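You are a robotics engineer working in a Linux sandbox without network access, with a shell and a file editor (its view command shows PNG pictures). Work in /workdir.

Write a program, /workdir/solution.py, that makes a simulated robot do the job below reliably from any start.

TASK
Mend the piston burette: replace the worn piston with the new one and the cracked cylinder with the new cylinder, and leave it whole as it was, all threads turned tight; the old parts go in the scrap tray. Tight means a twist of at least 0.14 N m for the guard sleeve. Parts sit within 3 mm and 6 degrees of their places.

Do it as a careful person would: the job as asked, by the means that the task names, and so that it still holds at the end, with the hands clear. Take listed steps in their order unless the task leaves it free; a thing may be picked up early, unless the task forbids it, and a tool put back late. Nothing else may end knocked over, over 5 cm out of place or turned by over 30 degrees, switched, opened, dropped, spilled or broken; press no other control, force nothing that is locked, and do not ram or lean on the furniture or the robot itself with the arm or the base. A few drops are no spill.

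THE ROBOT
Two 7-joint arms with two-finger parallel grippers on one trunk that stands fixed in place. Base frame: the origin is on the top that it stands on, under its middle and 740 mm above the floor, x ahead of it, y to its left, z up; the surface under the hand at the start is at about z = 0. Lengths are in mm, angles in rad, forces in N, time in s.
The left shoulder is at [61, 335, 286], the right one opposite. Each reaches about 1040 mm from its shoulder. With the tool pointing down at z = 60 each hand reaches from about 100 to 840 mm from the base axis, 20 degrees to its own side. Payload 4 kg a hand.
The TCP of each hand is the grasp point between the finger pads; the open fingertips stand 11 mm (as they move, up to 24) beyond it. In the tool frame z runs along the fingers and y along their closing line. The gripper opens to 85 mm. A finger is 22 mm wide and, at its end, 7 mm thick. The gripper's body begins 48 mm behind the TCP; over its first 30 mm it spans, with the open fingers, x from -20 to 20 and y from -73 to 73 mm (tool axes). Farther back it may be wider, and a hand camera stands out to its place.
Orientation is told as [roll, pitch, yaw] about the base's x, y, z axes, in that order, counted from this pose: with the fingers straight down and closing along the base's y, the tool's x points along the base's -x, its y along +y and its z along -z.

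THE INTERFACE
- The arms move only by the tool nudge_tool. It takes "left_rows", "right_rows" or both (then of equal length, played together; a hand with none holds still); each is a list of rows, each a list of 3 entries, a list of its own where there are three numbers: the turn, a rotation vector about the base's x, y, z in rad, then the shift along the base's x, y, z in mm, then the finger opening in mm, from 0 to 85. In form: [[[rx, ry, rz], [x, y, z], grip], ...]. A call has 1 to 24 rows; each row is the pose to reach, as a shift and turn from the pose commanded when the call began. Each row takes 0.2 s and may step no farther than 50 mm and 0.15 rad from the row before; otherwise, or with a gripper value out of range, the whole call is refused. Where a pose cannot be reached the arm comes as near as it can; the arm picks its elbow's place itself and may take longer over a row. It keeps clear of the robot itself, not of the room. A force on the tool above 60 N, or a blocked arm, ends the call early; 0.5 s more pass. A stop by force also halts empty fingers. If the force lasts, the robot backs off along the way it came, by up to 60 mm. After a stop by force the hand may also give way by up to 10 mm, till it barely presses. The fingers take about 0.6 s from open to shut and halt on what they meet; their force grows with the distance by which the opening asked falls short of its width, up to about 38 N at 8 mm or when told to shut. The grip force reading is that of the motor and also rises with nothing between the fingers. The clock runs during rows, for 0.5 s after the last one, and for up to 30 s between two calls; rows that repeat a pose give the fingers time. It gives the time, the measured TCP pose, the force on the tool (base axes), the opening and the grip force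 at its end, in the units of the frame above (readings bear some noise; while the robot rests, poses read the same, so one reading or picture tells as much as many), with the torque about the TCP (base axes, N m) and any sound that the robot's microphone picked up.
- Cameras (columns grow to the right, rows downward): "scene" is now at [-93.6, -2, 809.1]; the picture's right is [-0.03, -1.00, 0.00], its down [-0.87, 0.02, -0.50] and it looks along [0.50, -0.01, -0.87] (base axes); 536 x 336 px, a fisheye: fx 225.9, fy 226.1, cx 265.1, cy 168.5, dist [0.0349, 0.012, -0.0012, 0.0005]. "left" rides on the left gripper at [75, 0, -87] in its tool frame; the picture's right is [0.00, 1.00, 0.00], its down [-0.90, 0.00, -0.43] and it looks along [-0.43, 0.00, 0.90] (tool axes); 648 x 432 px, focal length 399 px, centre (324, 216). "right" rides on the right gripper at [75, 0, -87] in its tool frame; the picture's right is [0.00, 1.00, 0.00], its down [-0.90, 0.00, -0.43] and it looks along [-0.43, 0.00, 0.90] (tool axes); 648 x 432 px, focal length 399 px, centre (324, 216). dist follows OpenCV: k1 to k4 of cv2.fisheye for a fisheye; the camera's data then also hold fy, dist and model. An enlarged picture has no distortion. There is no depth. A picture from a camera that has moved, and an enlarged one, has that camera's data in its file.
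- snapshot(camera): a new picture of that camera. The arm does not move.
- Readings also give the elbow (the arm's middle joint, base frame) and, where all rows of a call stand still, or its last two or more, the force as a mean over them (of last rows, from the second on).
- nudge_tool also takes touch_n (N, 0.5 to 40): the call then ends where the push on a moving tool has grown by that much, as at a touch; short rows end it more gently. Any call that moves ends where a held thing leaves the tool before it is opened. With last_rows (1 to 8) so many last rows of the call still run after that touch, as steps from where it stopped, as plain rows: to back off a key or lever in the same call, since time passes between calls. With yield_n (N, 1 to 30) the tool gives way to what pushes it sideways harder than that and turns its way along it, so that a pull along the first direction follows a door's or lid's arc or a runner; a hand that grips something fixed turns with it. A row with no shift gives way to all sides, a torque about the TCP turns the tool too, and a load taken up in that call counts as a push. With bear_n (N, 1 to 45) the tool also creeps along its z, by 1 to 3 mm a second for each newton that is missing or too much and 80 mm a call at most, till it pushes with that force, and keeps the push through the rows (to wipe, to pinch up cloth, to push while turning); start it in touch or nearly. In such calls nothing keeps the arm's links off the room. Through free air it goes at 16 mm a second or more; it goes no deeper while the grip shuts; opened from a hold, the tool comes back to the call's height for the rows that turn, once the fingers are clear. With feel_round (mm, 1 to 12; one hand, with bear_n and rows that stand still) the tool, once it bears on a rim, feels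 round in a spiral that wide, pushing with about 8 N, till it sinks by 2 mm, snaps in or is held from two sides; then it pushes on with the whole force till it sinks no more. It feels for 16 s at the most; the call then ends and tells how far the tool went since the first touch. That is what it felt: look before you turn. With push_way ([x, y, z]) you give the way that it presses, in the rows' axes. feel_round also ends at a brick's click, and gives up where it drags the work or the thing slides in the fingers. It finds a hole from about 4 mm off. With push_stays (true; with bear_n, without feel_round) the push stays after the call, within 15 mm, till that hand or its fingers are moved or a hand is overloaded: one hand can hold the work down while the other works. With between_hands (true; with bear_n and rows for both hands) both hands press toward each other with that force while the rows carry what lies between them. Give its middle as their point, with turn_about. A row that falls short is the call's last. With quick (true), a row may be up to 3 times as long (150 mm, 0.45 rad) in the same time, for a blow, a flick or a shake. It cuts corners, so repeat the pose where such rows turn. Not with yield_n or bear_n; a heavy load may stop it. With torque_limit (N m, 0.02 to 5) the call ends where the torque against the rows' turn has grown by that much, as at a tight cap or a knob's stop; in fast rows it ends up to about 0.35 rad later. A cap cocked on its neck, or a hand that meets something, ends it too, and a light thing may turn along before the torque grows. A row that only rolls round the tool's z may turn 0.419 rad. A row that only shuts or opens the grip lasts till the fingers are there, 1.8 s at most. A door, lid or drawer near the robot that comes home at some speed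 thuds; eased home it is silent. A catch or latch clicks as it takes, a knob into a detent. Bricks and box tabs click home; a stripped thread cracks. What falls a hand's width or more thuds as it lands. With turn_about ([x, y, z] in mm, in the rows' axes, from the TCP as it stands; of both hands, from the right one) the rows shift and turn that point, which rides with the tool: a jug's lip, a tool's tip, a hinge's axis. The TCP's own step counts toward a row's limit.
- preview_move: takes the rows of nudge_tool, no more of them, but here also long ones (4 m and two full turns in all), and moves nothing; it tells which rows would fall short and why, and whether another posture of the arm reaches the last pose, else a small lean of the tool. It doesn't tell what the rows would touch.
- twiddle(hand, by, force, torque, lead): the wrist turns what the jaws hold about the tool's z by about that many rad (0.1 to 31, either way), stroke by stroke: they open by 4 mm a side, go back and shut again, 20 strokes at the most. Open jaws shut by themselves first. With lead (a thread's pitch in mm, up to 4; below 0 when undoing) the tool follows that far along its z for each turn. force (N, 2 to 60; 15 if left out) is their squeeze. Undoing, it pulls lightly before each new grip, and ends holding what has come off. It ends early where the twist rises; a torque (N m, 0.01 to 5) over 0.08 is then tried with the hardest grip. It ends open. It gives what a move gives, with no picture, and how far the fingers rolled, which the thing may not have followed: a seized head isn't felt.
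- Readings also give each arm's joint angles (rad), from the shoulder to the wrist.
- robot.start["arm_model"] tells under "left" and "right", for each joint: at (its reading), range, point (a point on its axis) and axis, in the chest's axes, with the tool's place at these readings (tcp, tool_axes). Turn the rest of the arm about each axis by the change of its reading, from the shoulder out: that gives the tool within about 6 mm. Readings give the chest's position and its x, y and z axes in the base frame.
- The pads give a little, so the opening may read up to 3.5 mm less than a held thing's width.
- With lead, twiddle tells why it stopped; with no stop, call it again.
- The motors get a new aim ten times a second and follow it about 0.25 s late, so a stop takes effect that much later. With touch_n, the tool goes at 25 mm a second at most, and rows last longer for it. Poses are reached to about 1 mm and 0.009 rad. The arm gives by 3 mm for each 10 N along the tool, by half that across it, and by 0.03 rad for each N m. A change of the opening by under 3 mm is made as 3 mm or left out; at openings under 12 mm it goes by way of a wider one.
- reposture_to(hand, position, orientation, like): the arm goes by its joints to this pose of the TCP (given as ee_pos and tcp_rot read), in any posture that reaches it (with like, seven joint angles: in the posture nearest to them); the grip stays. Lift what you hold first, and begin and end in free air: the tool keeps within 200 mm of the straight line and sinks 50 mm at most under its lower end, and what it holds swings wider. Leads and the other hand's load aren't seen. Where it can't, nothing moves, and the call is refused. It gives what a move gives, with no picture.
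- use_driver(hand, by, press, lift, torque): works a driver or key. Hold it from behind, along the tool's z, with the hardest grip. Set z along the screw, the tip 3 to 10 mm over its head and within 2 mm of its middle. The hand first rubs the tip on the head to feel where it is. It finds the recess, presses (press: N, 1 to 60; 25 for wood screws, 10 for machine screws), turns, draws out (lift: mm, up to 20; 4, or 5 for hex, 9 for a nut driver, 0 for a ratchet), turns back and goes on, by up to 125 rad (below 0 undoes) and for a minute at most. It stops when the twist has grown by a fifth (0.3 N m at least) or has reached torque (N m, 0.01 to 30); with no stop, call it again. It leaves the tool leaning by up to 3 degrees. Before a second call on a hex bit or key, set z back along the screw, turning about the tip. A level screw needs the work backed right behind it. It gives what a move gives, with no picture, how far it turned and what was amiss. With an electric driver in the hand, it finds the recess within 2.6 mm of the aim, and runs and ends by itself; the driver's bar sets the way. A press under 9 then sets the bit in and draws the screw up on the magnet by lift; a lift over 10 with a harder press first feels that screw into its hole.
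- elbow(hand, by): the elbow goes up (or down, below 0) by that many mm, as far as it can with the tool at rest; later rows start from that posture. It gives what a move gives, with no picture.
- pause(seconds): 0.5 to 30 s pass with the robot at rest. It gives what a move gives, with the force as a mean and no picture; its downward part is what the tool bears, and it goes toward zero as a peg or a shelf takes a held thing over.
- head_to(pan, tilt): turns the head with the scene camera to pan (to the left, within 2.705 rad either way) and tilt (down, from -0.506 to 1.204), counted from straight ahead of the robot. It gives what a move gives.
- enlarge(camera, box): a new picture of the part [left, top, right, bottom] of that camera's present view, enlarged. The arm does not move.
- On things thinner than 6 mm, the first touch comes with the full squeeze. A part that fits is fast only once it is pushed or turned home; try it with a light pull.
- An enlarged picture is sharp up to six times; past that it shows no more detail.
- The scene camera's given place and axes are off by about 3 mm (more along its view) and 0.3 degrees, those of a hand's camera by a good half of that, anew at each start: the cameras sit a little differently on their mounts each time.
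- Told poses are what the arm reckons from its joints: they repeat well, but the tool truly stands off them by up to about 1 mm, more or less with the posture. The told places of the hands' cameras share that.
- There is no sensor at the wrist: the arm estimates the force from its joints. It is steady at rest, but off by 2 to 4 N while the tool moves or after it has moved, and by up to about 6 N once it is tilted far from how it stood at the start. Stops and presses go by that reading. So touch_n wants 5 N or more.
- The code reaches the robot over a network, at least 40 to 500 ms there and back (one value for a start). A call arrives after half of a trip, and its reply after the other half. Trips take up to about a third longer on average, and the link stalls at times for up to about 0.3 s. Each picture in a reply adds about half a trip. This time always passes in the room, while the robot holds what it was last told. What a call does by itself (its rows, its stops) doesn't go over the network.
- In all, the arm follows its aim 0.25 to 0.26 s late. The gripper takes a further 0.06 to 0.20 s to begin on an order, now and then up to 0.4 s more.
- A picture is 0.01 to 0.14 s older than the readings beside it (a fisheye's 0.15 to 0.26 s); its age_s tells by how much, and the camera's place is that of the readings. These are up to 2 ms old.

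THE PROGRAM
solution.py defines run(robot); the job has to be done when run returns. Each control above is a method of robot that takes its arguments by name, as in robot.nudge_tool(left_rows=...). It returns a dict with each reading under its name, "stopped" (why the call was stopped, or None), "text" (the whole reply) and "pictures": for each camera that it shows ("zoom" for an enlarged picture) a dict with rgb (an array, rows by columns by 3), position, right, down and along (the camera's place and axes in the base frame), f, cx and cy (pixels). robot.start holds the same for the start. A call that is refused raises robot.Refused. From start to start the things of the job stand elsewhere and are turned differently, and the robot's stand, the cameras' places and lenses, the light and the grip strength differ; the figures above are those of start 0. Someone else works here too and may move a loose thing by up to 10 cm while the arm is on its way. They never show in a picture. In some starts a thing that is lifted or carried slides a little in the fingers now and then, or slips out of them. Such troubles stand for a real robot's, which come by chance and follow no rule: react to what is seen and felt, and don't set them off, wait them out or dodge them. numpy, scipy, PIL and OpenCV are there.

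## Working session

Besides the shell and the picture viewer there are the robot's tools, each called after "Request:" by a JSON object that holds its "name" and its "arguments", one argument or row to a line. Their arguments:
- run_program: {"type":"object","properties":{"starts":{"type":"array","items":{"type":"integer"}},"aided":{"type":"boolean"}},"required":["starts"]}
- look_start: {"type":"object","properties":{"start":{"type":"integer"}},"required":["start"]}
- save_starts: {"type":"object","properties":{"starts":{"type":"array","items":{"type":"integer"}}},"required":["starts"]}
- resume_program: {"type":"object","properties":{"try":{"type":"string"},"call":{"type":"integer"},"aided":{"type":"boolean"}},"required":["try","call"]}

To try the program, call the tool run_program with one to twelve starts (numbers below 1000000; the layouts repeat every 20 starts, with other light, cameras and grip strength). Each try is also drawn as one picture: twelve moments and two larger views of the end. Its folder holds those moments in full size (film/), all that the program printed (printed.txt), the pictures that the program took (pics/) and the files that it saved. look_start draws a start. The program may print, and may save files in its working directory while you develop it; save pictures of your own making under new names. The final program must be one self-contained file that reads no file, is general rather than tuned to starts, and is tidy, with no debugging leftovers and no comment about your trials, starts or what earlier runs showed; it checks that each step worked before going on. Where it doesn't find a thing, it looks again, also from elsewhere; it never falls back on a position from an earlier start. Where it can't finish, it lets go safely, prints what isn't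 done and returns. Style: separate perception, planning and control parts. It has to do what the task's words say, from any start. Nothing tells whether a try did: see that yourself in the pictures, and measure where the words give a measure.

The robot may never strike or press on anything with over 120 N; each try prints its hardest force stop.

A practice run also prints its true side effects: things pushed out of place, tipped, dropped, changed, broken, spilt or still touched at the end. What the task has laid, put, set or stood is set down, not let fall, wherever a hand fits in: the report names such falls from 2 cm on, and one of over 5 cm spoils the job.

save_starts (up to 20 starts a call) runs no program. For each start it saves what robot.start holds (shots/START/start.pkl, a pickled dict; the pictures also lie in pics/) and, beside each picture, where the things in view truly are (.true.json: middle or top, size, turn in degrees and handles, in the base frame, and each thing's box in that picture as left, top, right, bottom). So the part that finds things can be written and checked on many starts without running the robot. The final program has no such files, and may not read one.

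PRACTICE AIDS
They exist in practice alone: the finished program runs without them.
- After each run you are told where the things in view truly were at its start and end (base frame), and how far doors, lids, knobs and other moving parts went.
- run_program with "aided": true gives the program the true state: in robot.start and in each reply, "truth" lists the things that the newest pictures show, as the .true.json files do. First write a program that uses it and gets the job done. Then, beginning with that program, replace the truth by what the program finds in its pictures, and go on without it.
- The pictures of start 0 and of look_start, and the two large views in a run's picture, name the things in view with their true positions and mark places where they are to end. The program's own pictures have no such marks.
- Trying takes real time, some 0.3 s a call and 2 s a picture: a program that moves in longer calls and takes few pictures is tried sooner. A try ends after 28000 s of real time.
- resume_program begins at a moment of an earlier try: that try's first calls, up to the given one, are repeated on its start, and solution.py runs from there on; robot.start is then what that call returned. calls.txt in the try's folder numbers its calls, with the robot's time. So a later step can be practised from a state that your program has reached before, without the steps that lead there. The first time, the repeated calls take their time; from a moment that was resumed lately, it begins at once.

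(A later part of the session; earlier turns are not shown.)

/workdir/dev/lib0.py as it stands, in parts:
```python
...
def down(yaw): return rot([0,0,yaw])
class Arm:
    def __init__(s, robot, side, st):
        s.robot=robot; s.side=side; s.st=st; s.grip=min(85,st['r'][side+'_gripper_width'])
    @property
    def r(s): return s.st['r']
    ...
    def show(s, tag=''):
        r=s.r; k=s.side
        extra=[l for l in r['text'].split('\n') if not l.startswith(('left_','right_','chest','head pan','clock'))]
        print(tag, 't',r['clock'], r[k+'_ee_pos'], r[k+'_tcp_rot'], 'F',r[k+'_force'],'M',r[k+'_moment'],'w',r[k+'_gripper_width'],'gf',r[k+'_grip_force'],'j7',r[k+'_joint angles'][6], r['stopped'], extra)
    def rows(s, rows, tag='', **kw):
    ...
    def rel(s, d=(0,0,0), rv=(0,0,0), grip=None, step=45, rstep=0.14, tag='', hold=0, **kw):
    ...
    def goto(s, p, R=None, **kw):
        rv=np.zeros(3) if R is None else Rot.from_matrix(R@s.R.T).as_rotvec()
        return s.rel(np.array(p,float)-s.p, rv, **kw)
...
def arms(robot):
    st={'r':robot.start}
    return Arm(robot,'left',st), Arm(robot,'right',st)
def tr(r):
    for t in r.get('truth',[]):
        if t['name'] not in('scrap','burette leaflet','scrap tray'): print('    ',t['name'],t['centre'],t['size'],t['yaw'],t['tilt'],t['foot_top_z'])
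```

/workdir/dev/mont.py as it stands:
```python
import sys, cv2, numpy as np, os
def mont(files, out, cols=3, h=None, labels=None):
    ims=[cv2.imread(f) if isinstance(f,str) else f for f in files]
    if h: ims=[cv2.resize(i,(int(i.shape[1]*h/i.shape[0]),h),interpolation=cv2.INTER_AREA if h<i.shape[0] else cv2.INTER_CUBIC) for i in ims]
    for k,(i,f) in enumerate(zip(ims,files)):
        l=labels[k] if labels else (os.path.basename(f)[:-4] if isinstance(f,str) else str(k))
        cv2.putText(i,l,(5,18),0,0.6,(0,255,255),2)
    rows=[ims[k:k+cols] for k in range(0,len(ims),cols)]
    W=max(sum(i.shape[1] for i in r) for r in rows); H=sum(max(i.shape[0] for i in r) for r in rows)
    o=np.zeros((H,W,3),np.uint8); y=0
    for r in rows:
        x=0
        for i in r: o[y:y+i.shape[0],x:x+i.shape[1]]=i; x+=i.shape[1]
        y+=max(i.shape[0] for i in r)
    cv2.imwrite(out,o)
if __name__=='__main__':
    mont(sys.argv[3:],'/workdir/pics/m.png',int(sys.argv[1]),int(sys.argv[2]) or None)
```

View /workdir/pics/m.png

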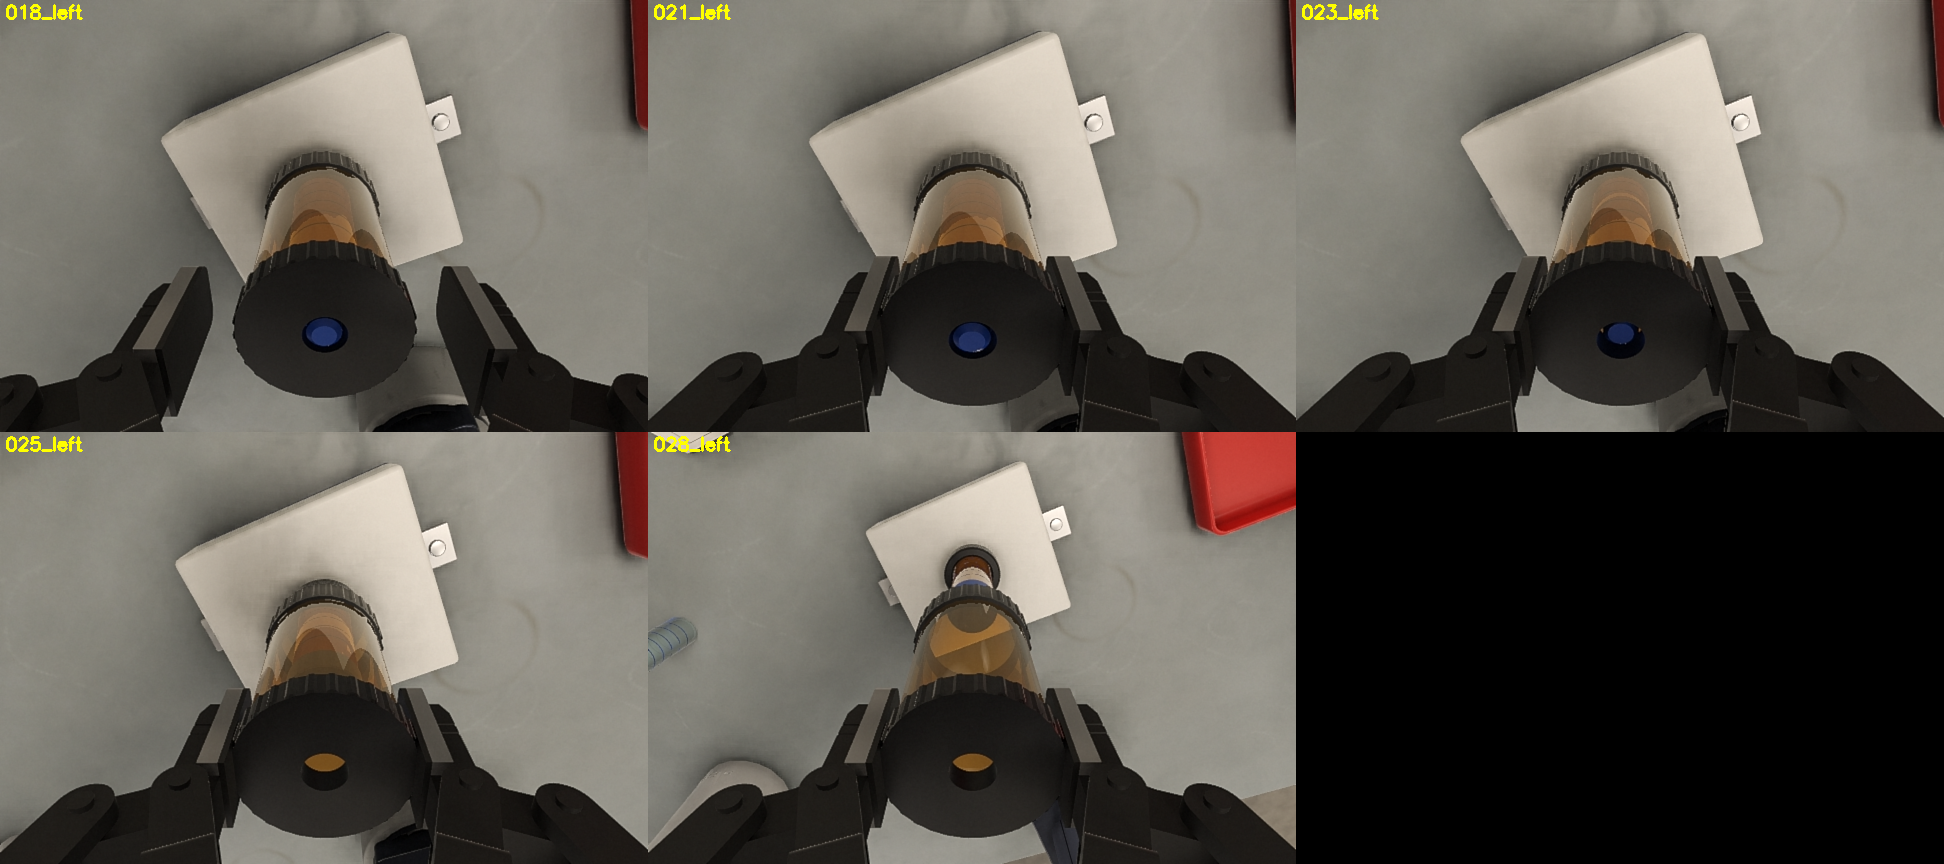

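```bash
cd /workdir; cat > dev/t1.py <<'EOF'
def zoom(robot,box=(216,108,432,324)):
    r=robot.enlarge(camera='left',box=list(box)); tr(r)
def run(robot):
    L,R=arms(robot)
    L.goto([190,160,243],down(1.0))
    L.goto([190,160,90],down(1.0))
    L.rel([0,0,-14],step=1,touch_n=6)
    L.rel(grip=70,hold=1)
    L.goto([190,160,200],down(1.0))
    L.goto([208+40*np.cos(1)*-1,-40*np.sin(1),170],down(1.0))
    zoom(robot,(200,100,500,400))
    L.goto([208,0,170],down(1.0),grip=50)
    L.goto([208,0,134],down(1.0),step=10)
    L.rel(grip=20,hold=1)
    zoom(robot,(174,132,474,432))
    L.rel([0,0,4],step=0.5,touch_n=30)
    L.rel([0,0,4],step=0.5,touch_n=30)
    L.rel([0,0,30],step=2,touch_n=30)
    zoom(robot,(174,132,474,432))
EOF
cat dev/lib0.py dev/t1.py > solution.py; sed -i 's/ and not l.startswith//; s/.left_.,.right_.,.chest.,.head pan.,.clock./&,"left joints","right joints"/' dev/lib0.py; cat dev/lib0.py dev/t1.py > solution.py; cat runs/006_start0/calls.txt | tail -1
```

```text
21 158.1 s snapshot
```

Request:
{"name": "resume_program", "arguments": {
  "try": "runs/006_start0",
  "call": 21,
  "aided": true
}}

```text
start 0: the program ran to its end; ended at 185 s after 15 calls; force stops 0; side effects: pb sleeve is still touched; picture: runs/007_start0/film.png
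truly, at the start (base frame, mm): new cylinder middle [246.0, 267.0, 35.0], turned 38.0 degrees; guard sleeve middle [208.0, 0.0, 92.0], turned -90.0 degrees; scrap top [218.0, -250.0, 4.0], turned -90.0 degrees; burette leaflet middle [455.0, -45.0, 133.0], turned -90.0 degrees; scrap tray middle [218.0, -250.0, 14.0], turned -90.0 degrees
truly, at the end (base frame, mm): new piston middle [307.0, -88.0, 13.0], turned -18.0 degrees; new cylinder middle [246.0, 267.0, 35.0], turned 38.0 degrees; valve head middle [208.0, 0.0, 125.0], turned -101.0 degrees; guard sleeve middle [208.0, 0.0, 135.0], turned 43.0 degrees; cracked cylinder middle [208.0, 0.0, 80.0], turned -90.0 degrees; scrap top [218.0, -250.0, 4.0], turned -90.0 degrees; burette leaflet middle [455.0, -45.0, 133.0], turned -90.0 degrees; scrap tray middle [218.0, -250.0, 14.0], turned -90.0 degrees
.4, 158.8, 89.8] [-0.002, -0.011, 1.003] F [0.1, -0.3, 0.8] M [0.21, 0.05, 0.09] w 50.2 gf 0.0 j7 1.234 None []
 t 166.6 [189.9, 158.9, 76.5] [0.004, -0.005, 1.005] F [0.5, -0.2, 1.1] M [0.08, 0.1, 0.03] w 50.2 gf 0.1 j7 0.457 None []
 t 167.8 [190.0, 158.9, 76.5] [0.004, -0.005, 1.005] F [0.6, -0.1, 1.1] M [0.07, 0.12, 0.03] w 70.0 gf 0.0 j7 0.459 None []
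 t 169.7 [189.9, 159.6, 199.9] [-0.003, -0.007, 1.005] F [1.0, -0.7, 0.8] M [0.21, 0.11, 0.2] w 70.0 gf 0.0 j7 1.464 None []
 t 172.2 [185.9, -33.3, 169.0] [-0.002, 0.0, 0.998] F [0.6, 0.0, 2.0] M [0.17, 0.04, 0.0] w 70.0 gf 0.1 j7 0.4 None []
     new piston [307.0, -88.0, 13.0] [20.0, 20.0, 26.0] -18.0 0 [0.0, 26.0]
     new cylinder [246.0, 267.0, 35.0] [26.0, 26.0, 70.0] 38.0 0 [0.0, 70.0]
     valve head [208.0, 0.0, 125.0] [28.0, 28.0, 36.0] -101.0 0 [107.0, 143.0]
     guard sleeve [208.0, 0.0, 98.0] [50.0, 50.0, 89.0] 43.0 0 [53.0, 142.0]
     cracked cylinder [208.0, 0.0, 80.0] [26.0, 26.0, 70.0] -90.0 0 [45.0, 115.0]
 t 173.9 [208.7, 0.4, 170.6] [0.005, 0.005, 0.998] F [1.5, -0.9, 0.8] M [0.11, 0.18, 0.06] w 50.2 gf 0.1 j7 0.503 None []
 t 175.4 [207.6, -0.5, 134.4] [0.0, 0.0, 0.999] F [0.0, -1.0, 1.8] M [0.24, 0.02, 0.28] w 50.2 gf 0.0 j7 0.424 None []
 t 176.8 [207.7, -0.4, 134.8] [0.0, 0.0, 0.999] F [0.3, -0.9, 2.5] M [0.26, 0.0, 0.31] w 48.8 gf 38.3 j7 0.426 None []
     new piston [307.0, -88.0, 13.0] [20.0, 20.0, 26.0] -18.0 0 [0.0, 26.0]
     new cylinder [246.0, 267.0, 35.0] [26.0, 26.0, 70.0] 38.0 0 [0.0, 70.0]
     valve head [208.0, 0.0, 125.0] [28.0, 28.0, 36.0] -101.0 0 [107.0, 143.0]
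     guard sleeve [208.0, 0.0, 98.0] [50.0, 50.0, 89.0] 43.0 0 [53.0, 142.0]
     cracked cylinder [208.0, 0.0, 80.0] [26.0, 26.0, 70.0] -90.0 0 [45.0, 115.0]
 t 179.2 [208.0, -0.2, 138.0] [0.0, 0.0, 0.999] F [0.0, -1.2, -0.1] M [0.28, -0.06, 0.21] w 48.8 gf 37.6 j7 0.433 None []
 t 181.4 [207.8, 0.3, 142.4] [0.0, 0.0, 0.999] F [-0.5, -1.5, 0.4] M [0.33, -0.21, 0.16] w 48.8 gf 37.5 j7 0.442 None []
 t 185.1 [207.4, -0.1, 172.5] [0.0, 0.0, 0.999] F [0.4, -0.1, 1.5] M [0.02, 0.03, 0.08] w 48.8 gf 38.0 j7 0.499 None []
     new piston [307.0, -88.0, 13.0] [20.0, 20.0, 26.0] -18.0 0 [0.0, 26.0]
     new cylinder [246.0, 267.0, 35.0] [26.0, 26.0, 70.0] 38.0 0 [0.0, 70.0]
     valve head [208.0, 0.0, 125.0] [28.0, 28.0, 36.0] -101.0 0 [107.0, 143.0]
     guard sleeve [208.0, 0.0, 135.0] [50.0, 50.0, 89.0] 43.0 0 [91.0, 180.0]
     cracked cylinder [208.0, 0.0, 80.0] [26.0, 26.0, 70.0] -90.0 0 [45.0, 115.0]
```

```bash
cd /workdir; d=$(ls -d runs/* | tail -1); python3 dev/mont.py 3 0 $d/pics/*zoom.png
```

```text
(no output)
```

View /workdir/pics/m.png

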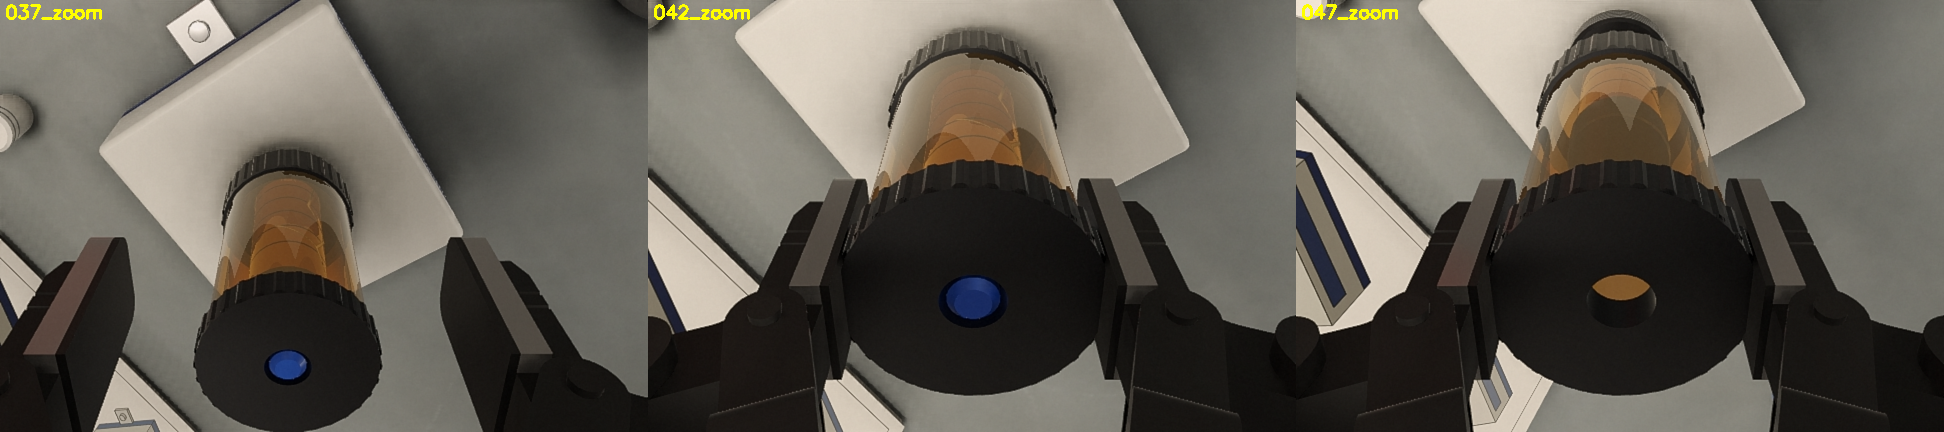

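```bash
cd /workdir; python3 - <<'EOF'
s=open('dev/lib0.py').read()
s=s.replace("s.grip=min(85,st['r'][side+'_gripper_width'])","s.grip=min(85,st['r'][side+'_gripper_width'])\n        if st['r'][side+'_grip_force']>5: s.grip=max(0,s.grip-9)")
open('dev/lib0.py','w').write(s)
EOF
cat dev/lib0.py dev/t1.py > solution.py
```

```text
(no output)
```

Request:
{"name": "resume_program", "arguments": {
  "try": "runs/006_start0",
  "call": 21,
  "aided": true
}}

```text
start 0: the program ran to its end; ended at 186 s after 15 calls; force stops 0; side effects: pb head is still touched; picture: runs/008_start0/film.png
truly, at the start (base frame, mm): new cylinder middle [246.0, 267.0, 35.0], turned 38.0 degrees; guard sleeve middle [208.0, 0.0, 92.0], turned -90.0 degrees; scrap top [218.0, -250.0, 4.0], turned -90.0 degrees; burette leaflet middle [455.0, -45.0, 133.0], turned -90.0 degrees; scrap tray middle [218.0, -250.0, 14.0], turned -90.0 degrees
truly, at the end (base frame, mm): new piston middle [307.0, -88.0, 13.0], turned -18.0 degrees; new cylinder middle [246.0, 267.0, 35.0], turned 38.0 degrees; valve head middle [208.0, 0.0, 163.0], turned -91.0 degrees; guard sleeve middle [190.0, 159.0, 45.0], turned -51.0 degrees; worn piston middle [208.0, 0.0, 74.0], turned -90.0 degrees; cracked cylinder middle [208.0, 0.0, 80.0], turned -90.0 degrees; scrap top [218.0, -250.0, 4.0], turned -90.0 degrees; burette leaflet middle [455.0, -45.0, 133.0], turned -90.0 degrees; scrap tray middle [218.0, -250.0, 14.0], turned -90.0 degrees
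(left hand): the force on the tool changed by as much as was asked; the commanded pose now lies on the row's line, as far along as the tool got"]
 t 168.3 [189.9, 159.4, 81.4] [-0.005, 0.002, 0.995] F [0.4, -0.6, 0.5] M [0.13, 0.08, 0.09] w 70.0 gf 0.0 j7 0.398 None []
 t 170.3 [190.1, 160.4, 200.2] [-0.002, -0.001, 1.002] F [1.0, -0.5, 0.5] M [0.12, 0.12, 0.1] w 70.0 gf 0.1 j7 0.911 None []
 t 172.7 [186.5, -33.7, 169.4] [0.0, -0.003, 1.002] F [0.1, -0.9, 0.1] M [0.24, -0.12, 0.17] w 70.0 gf 0.1 j7 0.38 None []
     new piston [307.0, -88.0, 13.0] [20.0, 20.0, 26.0] -18.0 0 [0.0, 26.0]
     new cylinder [246.0, 267.0, 35.0] [26.0, 26.0, 70.0] 38.0 0 [0.0, 70.0]
     valve head [208.0, 0.0, 125.0] [28.0, 28.0, 36.0] -91.0 0 [107.0, 143.0]
     guard sleeve [190.0, 159.0, 45.0] [50.0, 50.0, 89.0] -51.0 0 [0.0, 89.0]
     cracked cylinder [208.0, 0.0, 80.0] [26.0, 26.0, 70.0] -90.0 0 [45.0, 115.0]
 t 174.2 [207.9, 0.0, 170.4] [-0.002, -0.001, 1.002] F [-0.6, -0.6, 2.4] M [0.02, -0.05, 0.17] w 50.2 gf 0.1 j7 0.471 None []
 t 175.7 [207.6, 0.5, 134.0] [0.005, 0.005, 1.0] F [0.9, -0.2, 0.6] M [-0.06, -0.01, 0.3] w 50.2 gf 0.1 j7 0.414 None []
 t 177.1 [208.0, 0.2, 133.9] [0.003, 0.005, 1.0] F [1.1, -0.2, 1.0] M [-0.04, 0.02, 0.32] w 27.7 gf 26.2 j7 0.414 None []
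     new piston [307.0, -88.0, 13.0] [20.0, 20.0, 26.0] -18.0 0 [0.0, 26.0]
     new cylinder [246.0, 267.0, 35.0] [26.0, 26.0, 70.0] 38.0 0 [0.0, 70.0]
     valve head [208.0, 0.0, 125.0] [28.0, 28.0, 36.0] -91.0 0 [107.0, 143.0]
     guard sleeve [190.0, 159.0, 45.0] [50.0, 50.0, 89.0] -51.0 0 [0.0, 89.0]
     cracked cylinder [208.0, 0.0, 80.0] [26.0, 26.0, 70.0] -90.0 0 [45.0, 115.0]
 t 179.5 [207.8, 0.3, 137.6] [0.003, 0.005, 1.0] F [0.5, -1.1, 0.6] M [0.14, -0.02, 0.17] w 27.7 gf 25.8 j7 0.421 None []
 t 181.7 [208.0, 0.0, 142.4] [0.003, 0.005, 1.0] F [0.7, -1.4, 1.2] M [0.2, -0.04, 0.08] w 27.7 gf 25.9 j7 0.431 None []
 t 185.3 [208.5, 0.1, 172.6] [0.003, 0.005, 1.0] F [-0.3, -0.1, 2.0] M [0.03, 0.05, 0.02] w 27.7 gf 25.8 j7 0.49 None []
     new piston [307.0, -88.0, 13.0] [20.0, 20.0, 26.0] -18.0 0 [0.0, 26.0]
     new cylinder [246.0, 267.0, 35.0] [26.0, 26.0, 70.0] 38.0 0 [0.0, 70.0]
     valve head [208.0, 0.0, 164.0] [28.0, 28.0, 36.0] -91.0 0 [146.0, 182.0]
     guard sleeve [190.0, 159.0, 45.0] [50.0, 50.0, 89.0] -51.0 0 [0.0, 89.0]
     worn piston [208.0, 0.0, 74.0] [20.0, 20.0, 26.0] -90.0 0 [61.0, 87.0]
     cracked cylinder [208.0, 0.0, 80.0] [26.0, 26.0, 70.0] -90.0 0 [45.0, 115.0]
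```

```bash
cd /workdir; d=$(ls -d runs/* | tail -1); head -4 $d/printed.txt; python3 dev/mont.py 3 0 $d/pics/*zoom.png; tail -1 $d/calls.txt
```

```text
 t 161.4 [190.2, 160.3, 243.1] [0.007, 0.0, 1.003] F [-0.2, -0.4, 0.0] M [0.11, 0.1, 0.33] w 49.2 gf 37.4 j7 1.185 None []
 t 164.3 [190.2, 159.9, 89.6] [-0.004, 0.0, 0.995] F [-0.4, 0.8, 0.4] M [0.1, 0.05, 0.0] w 49.2 gf 37.8 j7 1.028 None []
 t 167.1 [189.9, 159.3, 81.4] [-0.005, 0.002, 0.995] F [0.5, -1.0, 0.5] M [0.13, 0.1, 0.1] w 49.2 gf 37.8 j7 0.398 stopped in row 11 (left hand): the force on the tool changed by as much as was asked; the commanded pose now lies on the row's line, as far along as the tool got ["stopped in row 11 (left hand): the force on the tool changed by as much as was asked; the commanded pose now lies on the row's line, as far along as the tool got"]
 t 168.3 [189.9, 159.4, 81.4] [-0.005, 0.002, 0.995] F [0.4, -0.6, 0.5] M [0.13, 0.08, 0.09] w 70.0 gf 0.0 j7 0.398 None []
36 185.4 s enlarge
```

View /workdir/pics/m.png

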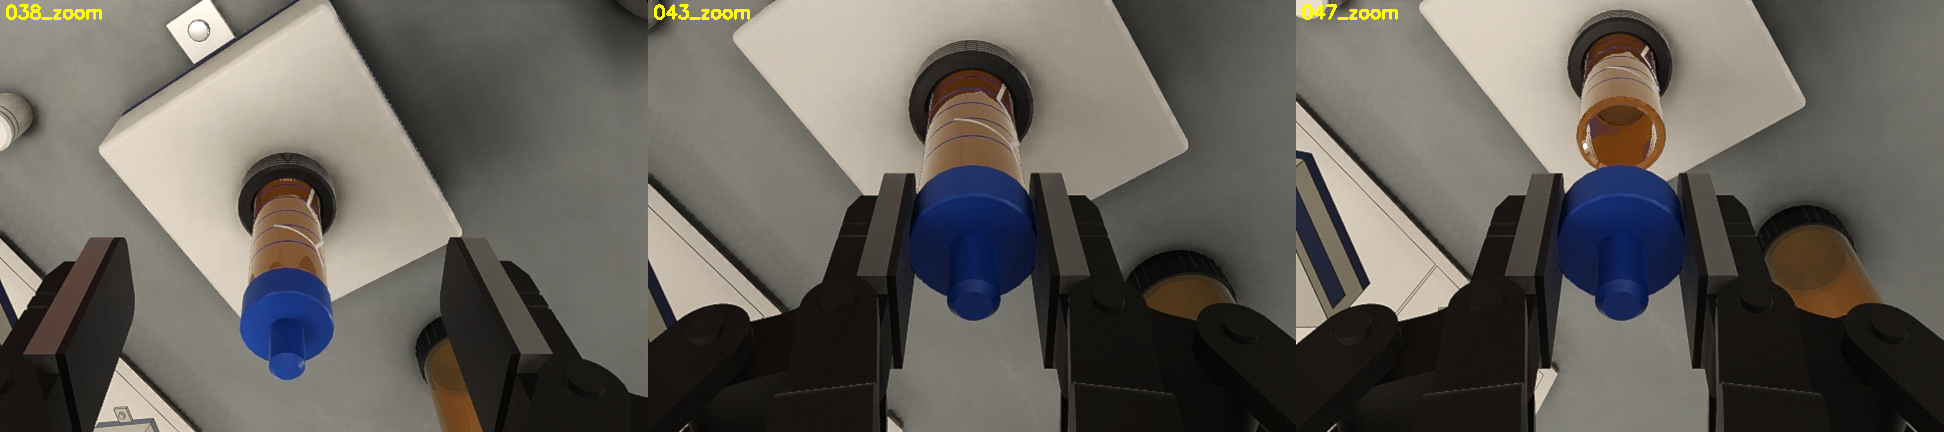

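```bash
cd /workdir; sed -i 's/if not l.startswith((/if not l.startswith(("stopped",/' dev/lib0.py; cat > dev/t1.py <<'EOF'
def zoom(robot,box=(216,108,432,324),names=None):
    r=robot.enlarge(camera='left',box=list(box))
    for t in r.get('truth',[]):
        if names and any(n in t['name'] for n in names): print('    ',t['name'],t['centre'],t['yaw'],t['tilt'],t['foot_top_z'])
def run(robot):
    L,R=arms(robot)
    L.goto([290,130,172],down(1.0))
    L.goto([290,130,34],down(1.0))
    L.rel([0,0,-12],step=1,touch_n=6)
    L.rel(grip=50,hold=1)
    L.rel([0,0,30])
    zoom(robot,(174,100,474,400),['head'])
    L.goto([290,130,170],down(1.0))
    L.goto([208,0,170],down(1.0),grip=50)
    L.goto([208,0,110],down(1.0),step=10)
    L.rel(grip=20,hold=1)
    zoom(robot,(174,132,474,432),['cracked','worn'])
    L.rel([0,0,4],step=0.5,touch_n=30)
    L.rel([0,0,20],step=2,touch_n=30)
    L.rel([0,0,40],step=2,touch_n=30)
    zoom(robot,(174,100,474,400),['cracked','worn'])
    L.goto([218,-220,170],down(1.0))
    L.goto([218,-220,76],down(1.0))
    L.rel([0,0,-12],step=1,touch_n=6)
    L.rel(grip=50,hold=1)
    L.goto([218,-220,170],down(1.0))
    L.goto([208,0,170],down(1.0),grip=50)
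    L.goto([208,0,110],down(1.0),step=10)
    zoom(robot,(234,130,414,310),['cracked','worn'])
    L.goto([208,0,88],down(1.0),step=10)
    L.rel(grip=12,hold=1)
    L.rel([0,0,3],step=0.5,touch_n=12)
    zoom(robot,(174,100,474,400),['cracked','worn'])
EOF
cat dev/lib0.py dev/t1.py > solution.py
```

```text
(no output)
```

Request:
{"name": "resume_program", "arguments": {
  "try": "runs/008_start0",
  "call": 36,
  "aided": true
}}

```text
start 0: the program ran to its end; ended at 228 s after 27 calls; force stops 0; side effects: pb old piston is still touched; picture: runs/009_start0/film.png
truly, at the start (base frame, mm): new cylinder middle [246.0, 267.0, 35.0], turned 38.0 degrees; guard sleeve middle [208.0, 0.0, 92.0], turned -90.0 degrees; scrap top [218.0, -250.0, 4.0], turned -90.0 degrees; burette leaflet middle [455.0, -45.0, 133.0], turned -90.0 degrees; scrap tray middle [218.0, -250.0, 14.0], turned -90.0 degrees
truly, at the end (base frame, mm): new cylinder middle [246.0, 267.0, 35.0], turned 38.0 degrees; valve head middle [290.0, 130.0, 18.0], turned -91.0 degrees; guard sleeve middle [190.0, 159.0, 45.0], turned -51.0 degrees; worn piston middle [208.0, 0.0, 77.0], turned -92.0 degrees; cracked cylinder middle [218.0, -220.0, 39.0], turned -90.0 degrees; scrap top [218.0, -250.0, 4.0], turned -90.0 degrees; burette leaflet middle [455.0, -45.0, 133.0], turned -90.0 degrees; scrap tray middle [218.0, -250.0, 14.0], turned -90.0 degrees
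.005, 1.0] F [1.2, -1.0, 1.0] M [0.22, 0.25, 0.18] w 50.2 gf 0.0 j7 0.483 None []
 t 198.3 [207.7, -0.1, 110.2] [-0.002, 0.002, 1.0] F [0.1, -1.3, 1.5] M [0.15, 0.04, 0.16] w 50.2 gf 0.0 j7 0.368 None []
 t 200.3 [207.7, 0.0, 110.4] [-0.004, 0.002, 1.0] F [-0.1, -1.3, 1.2] M [0.18, 0.01, 0.18] w 26.1 gf 21.9 j7 0.368 None []
     cracked cylinder [208.0, 0.0, 80.0] -90.0 0 [45.0, 115.0]
 t 202.7 [208.0, 0.1, 110.5] [0.0, 0.005, 1.0] F [-2.0, -2.7, -9.3] M [0.05, 0.11, 0.14] w 26.1 gf 22.0 j7 0.374 None []
 t 205.3 [208.6, -0.4, 134.3] [-0.002, 0.002, 1.002] F [-0.2, -0.6, 0.2] M [0.15, 0.1, 0.07] w 26.1 gf 21.9 j7 0.405 None []
 t 209.9 [208.3, 0.2, 174.7] [-0.004, 0.002, 1.0] F [0.3, -0.1, 0.9] M [0.16, 0.05, 0.27] w 26.1 gf 21.6 j7 0.485 None []
     worn piston [208.0, 0.0, 74.0] -92.0 0 [61.0, 87.0]
     cracked cylinder [208.0, 0.0, 144.0] -90.0 0 [109.0, 179.0]
 t 211.9 [218.1, -220.4, 169.3] [0.003, 0.0, 1.002] F [-0.2, 0.6, 0.8] M [0.02, 0.04, 0.03] w 26.1 gf 22.4 j7 0.457 None []
 t 213.1 [217.8, -219.9, 76.0] [0.003, 0.0, 1.0] F [0.2, -0.1, 1.5] M [0.05, 0.12, -0.06] w 26.1 gf 21.9 j7 0.389 None []
 t 216.0 [217.8, -220.2, 69.4] [0.005, 0.0, 1.001] F [0.2, -0.2, 1.1] M [0.17, 0.03, 0.03] w 26.1 gf 22.0 j7 0.387 stopped in row 11 (left hand): the force on the tool changed by as much as was asked; the commanded pose now lies on the row's line, as far along as the tool got []
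 t 217.4 [217.7, -220.2, 69.3] [0.003, 0.0, 1.001] F [0.0, -0.4, 0.5] M [0.17, 0.05, 0.02] w 50.2 gf 0.0 j7 0.387 None []
 t 218.8 [217.9, -219.6, 170.5] [0.0, 0.002, 1.001] F [1.2, -0.2, 0.2] M [0.18, 0.36, 0.15] w 50.2 gf 0.1 j7 0.457 None []
 t 220.6 [208.5, 0.4, 169.2] [-0.004, -0.003, 1.0] F [-0.1, -1.4, 1.2] M [0.33, 0.07, 0.19] w 50.2 gf 0.1 j7 0.478 None []
 t 222.4 [207.4, -0.6, 110.2] [0.0, -0.005, 1.0] F [-0.5, -0.7, 0.6] M [0.16, -0.02, 0.04] w 50.2 gf 0.0 j7 0.363 None []
     worn piston [208.0, 0.0, 74.0] -92.0 0 [61.0, 87.0]
     cracked cylinder [218.0, -220.0, 39.0] -90.0 0 [4.0, 74.0]
 t 223.9 [208.2, -0.2, 88.0] [0.0, 0.005, 0.998] F [0.7, -0.8, 1.6] M [0.19, 0.03, 0.14] w 50.2 gf 0.1 j7 0.326 None []
 t 225.9 [208.2, -0.2, 88.2] [0.0, 0.005, 0.998] F [0.8, -0.8, 1.6] M [0.2, 0.03, 0.14] w 19.5 gf 29.9 j7 0.326 None []
 t 227.7 [208.2, -0.2, 91.6] [0.0, 0.005, 0.998] F [0.9, -0.3, -0.1] M [0.16, 0.18, 0.07] w 19.5 gf 29.5 j7 0.333 None []
     worn piston [208.0, 0.0, 77.0] -92.0 0 [64.0, 90.0]
     cracked cylinder [218.0, -220.0, 39.0] -90.0 0 [4.0, 74.0]
```

```bash
cd /workdir; d=$(ls -d runs/* | tail -1); head -18 $d/printed.txt | cut -c1-200; python3 dev/mont.py 3 0 $d/pics/*zoom.png; tail -1 $d/calls.txt
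```

```text
 t 187.1 [289.6, 130.3, 171.7] [-0.002, -0.004, 0.998] F [0.3, -1.0, 1.4] M [0.13, 0.04, 0.14] w 27.7 gf 37.3 j7 0.918 None []
 t 188.5 [290.7, 129.6, 33.9] [0.0, 0.005, 1.0] F [0.7, -1.0, 0.9] M [0.21, 0.1, 0.16] w 27.7 gf 37.2 j7 0.496 None []
 t 191.2 [289.9, 129.2, 27.2] [0.002, 0.005, 1.0] F [-0.1, -0.2, 1.5] M [-0.02, -0.19, 0.03] w 27.7 gf 36.8 j7 0.469 stopped in row 10 (left hand): the force on the tool changed by as much as was aske
 t 192.5 [290.0, 129.2, 27.1] [0.002, 0.005, 1.0] F [0.2, 0.1, 1.0] M [-0.04, -0.18, 0.03] w 50.2 gf 0.1 j7 0.468 None []
 t 193.3 [290.0, 129.4, 57.4] [-0.002, 0.005, 0.998] F [0.8, -1.0, 1.4] M [0.14, 0.1, 0.15] w 50.2 gf 0.0 j7 0.581 None []
     valve head [290.0, 130.0, 18.0] -91.0 0 [0.0, 36.0]
 t 194.7 [289.7, 130.0, 169.2] [0.004, 0.002, 1.0] F [1.2, 0.4, 0.8] M [-0.11, 0.38, 0.16] w 50.2 gf 0.1 j7 0.93 None []
 t 196.3 [208.1, 0.1, 170.3] [0.001, -0.005, 1.0] F [1.2, -1.0, 1.0] M [0.22, 0.25, 0.18] w 50.2 gf 0.0 j7 0.483 None []
 t 198.3 [207.7, -0.1, 110.2] [-0.002, 0.002, 1.0] F [0.1, -1.3, 1.5] M [0.15, 0.04, 0.16] w 50.2 gf 0.0 j7 0.368 None []
 t 200.3 [207.7, 0.0, 110.4] [-0.004, 0.002, 1.0] F [-0.1, -1.3, 1.2] M [0.18, 0.01, 0.18] w 26.1 gf 21.9 j7 0.368 None []
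     cracked cylinder [208.0, 0.0, 80.0] -90.0 0 [45.0, 115.0]
 t 202.7 [208.0, 0.1, 110.5] [0.0, 0.005, 1.0] F [-2.0, -2.7, -9.3] M [0.05, 0.11, 0.14] w 26.1 gf 22.0 j7 0.374 None []
 t 205.3 [208.6, -0.4, 134.3] [-0.002, 0.002, 1.002] F [-0.2, -0.6, 0.2] M [0.15, 0.1, 0.07] w 26.1 gf 21.9 j7 0.405 None []
 t 209.9 [208.3, 0.2, 174.7] [-0.004, 0.002, 1.0] F [0.3, -0.1, 0.9] M [0.16, 0.05, 0.27] w 26.1 gf 21.6 j7 0.485 None []
     worn piston [208.0, 0.0, 74.0] -92.0 0 [61.0, 87.0]
     cracked cylinder [208.0, 0.0, 144.0] -90.0 0 [109.0, 179.0]
 t 211.9 [218.1, -220.4, 169.3] [0.003, 0.0, 1.002] F [-0.2, 0.6, 0.8] M [0.02, 0.04, 0.03] w 26.1 gf 22.4 j7 0.457 None []
 t 213.1 [217.8, -219.9, 76.0] [0.003, 0.0, 1.0] F [0.2, -0.1, 1.5] M [0.05, 0.12, -0.06] w 26.1 gf 21.9 j7 0.389 None []
63 227.8 s enlarge
```

View /workdir/pics/m.png

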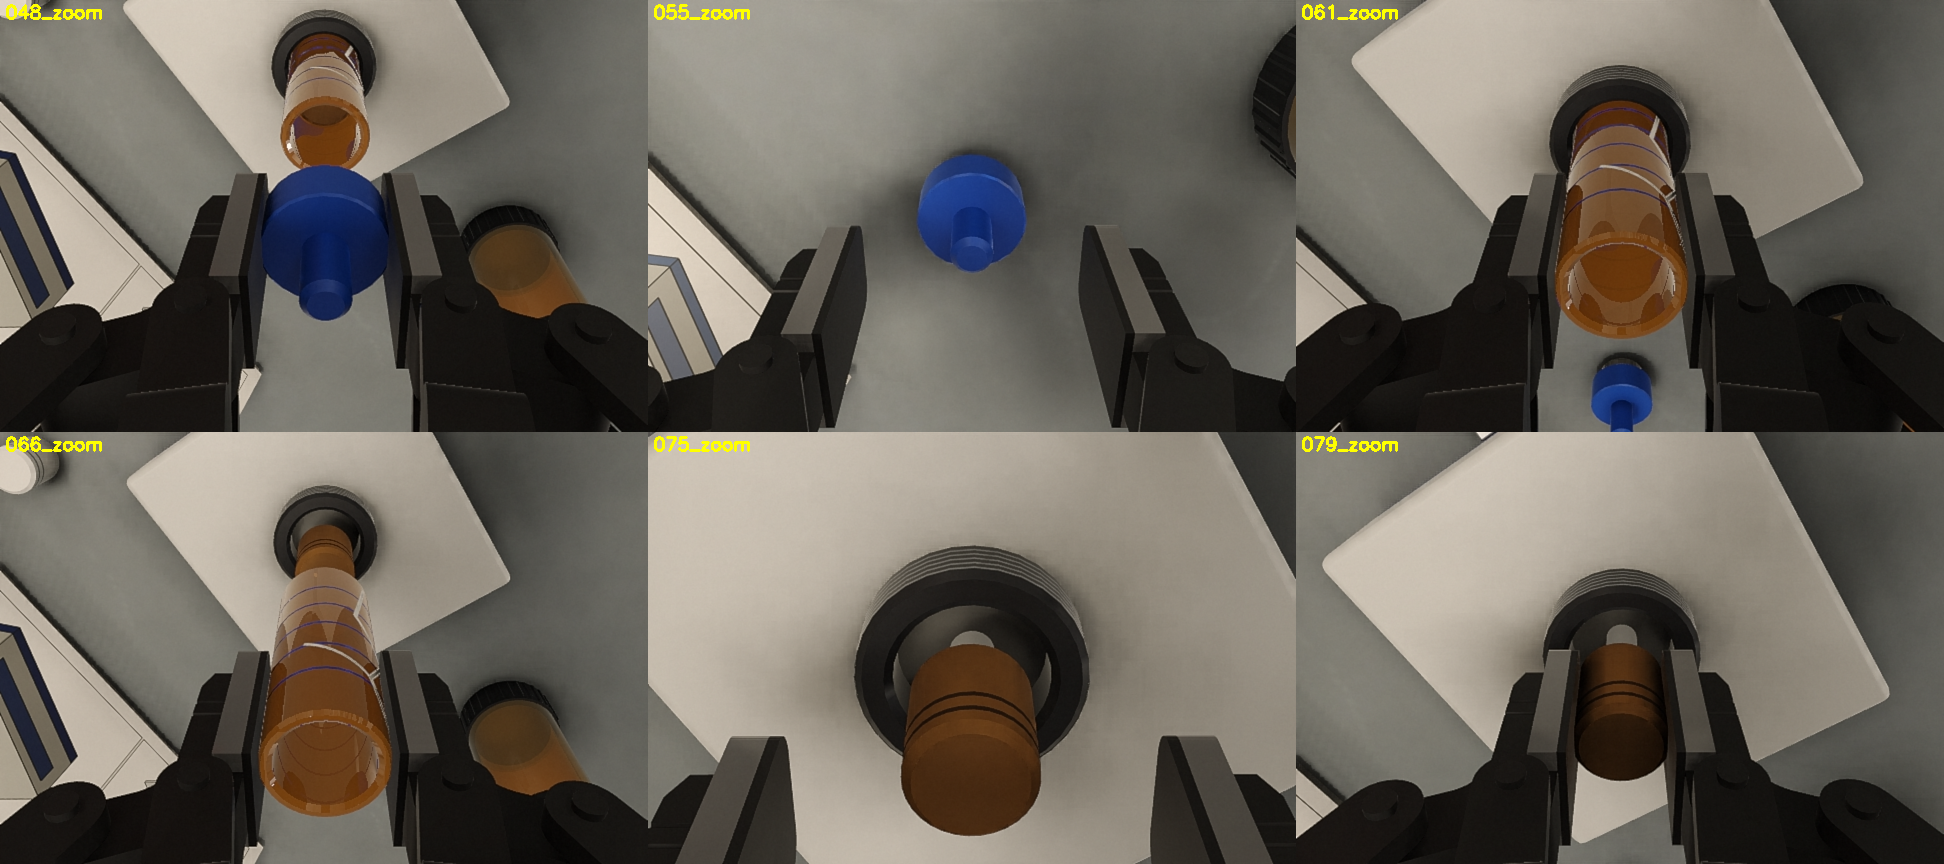

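```bash
cd /workdir; cat >> dev/lib0.py <<'EOF'
def zoom(robot,box=(216,108,432,324),names=None,cam='left'):
    r=robot.enlarge(camera=cam,box=list(box))
    for t in r.get('truth',[]):
        if names and any(n in t['name'] for n in names): print('    ',t['name'],t['centre'],t['yaw'],t['tilt'],t['foot_top_z'])
EOF
sed -i "s/r\['stopped'\], extra/(r['stopped'] or '')[:70], extra/" dev/lib0.py
cat > dev/t1.py <<'EOF'
def run(robot):
    L,R=arms(robot)
    L.rel([0,0,30],step=2,touch_n=12)
    zoom(robot,(234,130,414,310),['worn'])
    L.goto([218,-280,170],down(0.0))
    L.goto([218,-280,38],down(0.0))
    L.rel([0,0,-12],step=1,touch_n=6)
    L.rel(grip=45,hold=1)
    L.goto([218,-280,170],down(0.0))
    L.goto([208,0,170],down(0.0))
    L.goto([208,0,100],down(0.0))
    zoom(robot,(264,130,384,250),['worn'])
    L.goto([307,-88,100],down(0.0))
    L.goto([307,-88,50],down(0.0))
    zoom(robot,(264,170,384,290),['new piston'])
    L.goto([307,-88,28],down(0.0),step=10)
    L.rel(grip=12,hold=1)
    L.goto([307,-88,120],down(0.0))
    L.goto([208,0,120],down(0.0))
    L.goto([208,0,106],down(0.0))
    zoom(robot,(224,150,424,350),['new piston'])
    L.rel([0,0,-22],step=1,touch_n=8)
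    zoom(robot,(224,150,424,350),['new piston'])
    L.rel(grip=45,hold=1)
    L.rel([0,0,20])
    zoom(robot,(224,150,424,350),['new piston'])
EOF
cat dev/lib0.py dev/t1.py > solution.py
```

```text
(no output)
```

Request:
{"name": "resume_program", "arguments": {
  "try": "runs/009_start0",
  "call": 63,
  "aided": true
}}

```text
start 0: the program ran to its end; ended at 265 s after 24 calls; force stops 0; side effects: none; picture: runs/010_start0/film.png
truly, at the start (base frame, mm): new cylinder middle [246.0, 267.0, 35.0], turned 38.0 degrees; guard sleeve middle [208.0, 0.0, 92.0], turned -90.0 degrees; scrap top [218.0, -250.0, 4.0], turned -90.0 degrees; burette leaflet middle [455.0, -45.0, 133.0], turned -90.0 degrees; scrap tray middle [218.0, -250.0, 14.0], turned -90.0 degrees
truly, at the end (base frame, mm): new piston middle [208.0, 0.0, 74.0], turned -17.0 degrees; new cylinder middle [246.0, 267.0, 35.0], turned 38.0 degrees; valve head middle [290.0, 130.0, 18.0], turned -91.0 degrees; guard sleeve middle [190.0, 159.0, 45.0], turned -51.0 degrees; worn piston middle [218.0, -279.0, 17.0], turned -149.0 degrees; cracked cylinder middle [218.0, -220.0, 39.0], turned -89.0 degrees; scrap top [218.0, -250.0, 4.0], turned -90.0 degrees; burette leaflet middle [455.0, -45.0, 133.0], turned -90.0 degrees; scrap tray middle [218.0, -250.0, 14.0], turned -90.0 degrees
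rn piston [208.0, 1.0, 107.0] -92.0 0 [94.0, 120.0]
 t 234.1 [218.6, -280.7, 169.7] [0.0, 0.0, 0.002] F [0.1, -0.8, 1.3] M [0.19, 0.04, 0.1] w 19.5 gf 29.3 j7 1.44  []
 t 235.5 [217.8, -279.3, 37.5] [0.003, 0.0, 0.002] F [0.2, -0.6, 2.0] M [0.16, 0.05, 0.15] w 19.5 gf 29.4 j7 1.356  []
 t 238.6 [217.5, -280.2, 31.5] [0.002, 0.0, 0.002] F [0.0, -1.4, 1.6] M [0.29, 0.05, 0.15] w 19.5 gf 29.4 j7 1.354 stopped in row 12 (left hand): the force on the tool changed by as muc []
 t 240.1 [217.5, -280.1, 31.4] [0.002, 0.0, 0.002] F [0.0, -1.2, 1.0] M [0.27, 0.04, 0.15] w 44.9 gf 0.0 j7 1.354  []
 t 241.5 [218.2, -279.4, 170.1] [-0.003, 0.002, -0.009] F [1.3, -0.6, 0.3] M [0.16, 0.13, 0.01] w 44.9 gf 0.1 j7 1.452  []
 t 244.3 [208.3, -1.0, 169.7] [0.001, -0.005, 0.002] F [-0.2, -0.8, 0.5] M [0.19, 0.0, 0.18] w 44.9 gf 0.0 j7 1.292  []
 t 246.0 [208.7, 0.7, 100.8] [0.003, 0.005, 0.002] F [0.5, 0.2, 0.7] M [-0.18, -0.04, 0.05] w 44.9 gf 0.0 j7 1.175  []
     worn piston [218.0, -279.0, 17.0] -149.0 0 [4.0, 30.0]
 t 247.6 [306.1, -88.2, 99.1] [0.0, 0.002, 0.002] F [-0.9, -1.7, 1.2] M [0.2, -0.11, 0.01] w 44.9 gf 0.1 j7 1.412  []
 t 248.6 [306.6, -87.7, 50.6] [-0.002, 0.0, 0.002] F [0.1, -1.2, 0.7] M [0.29, 0.14, 0.27] w 44.9 gf 0.1 j7 1.361  []
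     new piston [307.0, -88.0, 13.0] -18.0 0 [0.0, 26.0]
 t 250.0 [307.6, -87.4, 27.3] [0.0, 0.0, -0.005] F [-1.9, -0.6, 0.9] M [-0.06, -0.29, 0.18] w 44.9 gf 0.0 j7 1.346  []
 t 251.4 [307.7, -87.4, 27.7] [0.0, 0.0, -0.005] F [-1.8, -0.7, 1.1] M [-0.05, -0.29, 0.18] w 20.1 gf 29.7 j7 1.346  []
 t 253.4 [307.1, -88.7, 119.4] [-0.002, -0.002, 0.002] F [-0.2, -0.8, 0.5] M [0.24, -0.14, 0.15] w 20.1 gf 30.1 j7 1.431  []
 t 255.4 [207.9, -0.1, 120.5] [0.003, 0.0, 0.002] F [0.3, 0.1, 0.5] M [-0.17, 0.06, 0.14] w 20.1 gf 29.6 j7 1.206  []
 t 256.9 [208.0, 0.4, 106.3] [0.003, 0.0, 0.002] F [-0.3, -0.8, 1.4] M [0.14, 0.09, 0.21] w 20.1 gf 30.2 j7 1.178  []
     new piston [207.0, 1.0, 92.0] -17.0 0 [79.0, 105.0]
 t 261.9 [208.4, 0.0, 88.5] [0.003, 0.0, 0.002] F [1.6, -1.8, 1.8] M [0.2, 0.09, 0.26] w 20.1 gf 29.9 j7 1.141 stopped in row 21 (left hand): the force on the tool changed by as muc []
     new piston [208.0, 0.0, 74.0] -17.0 0 [61.0, 87.0]
 t 263.7 [208.0, 0.2, 88.3] [0.003, 0.0, 0.002] F [0.1, -1.4, 1.7] M [0.27, -0.03, 0.28] w 44.9 gf 0.1 j7 1.141  []
 t 264.6 [208.3, 0.7, 108.4] [0.002, -0.002, 0.002] F [-0.7, -0.7, 1.1] M [0.19, -0.09, 0.08] w 44.9 gf 0.1 j7 1.183  []
     new piston [208.0, 0.0, 74.0] -17.0 0 [61.0, 87.0]
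```

```bash
cd /workdir; d=$(ls -d runs/* | tail -1); python3 dev/mont.py 3 0 $(ls $d/pics/*zoom.png | tail -6); tail -1 $d/calls.txt
```

```text
87 264.7 s enlarge
```

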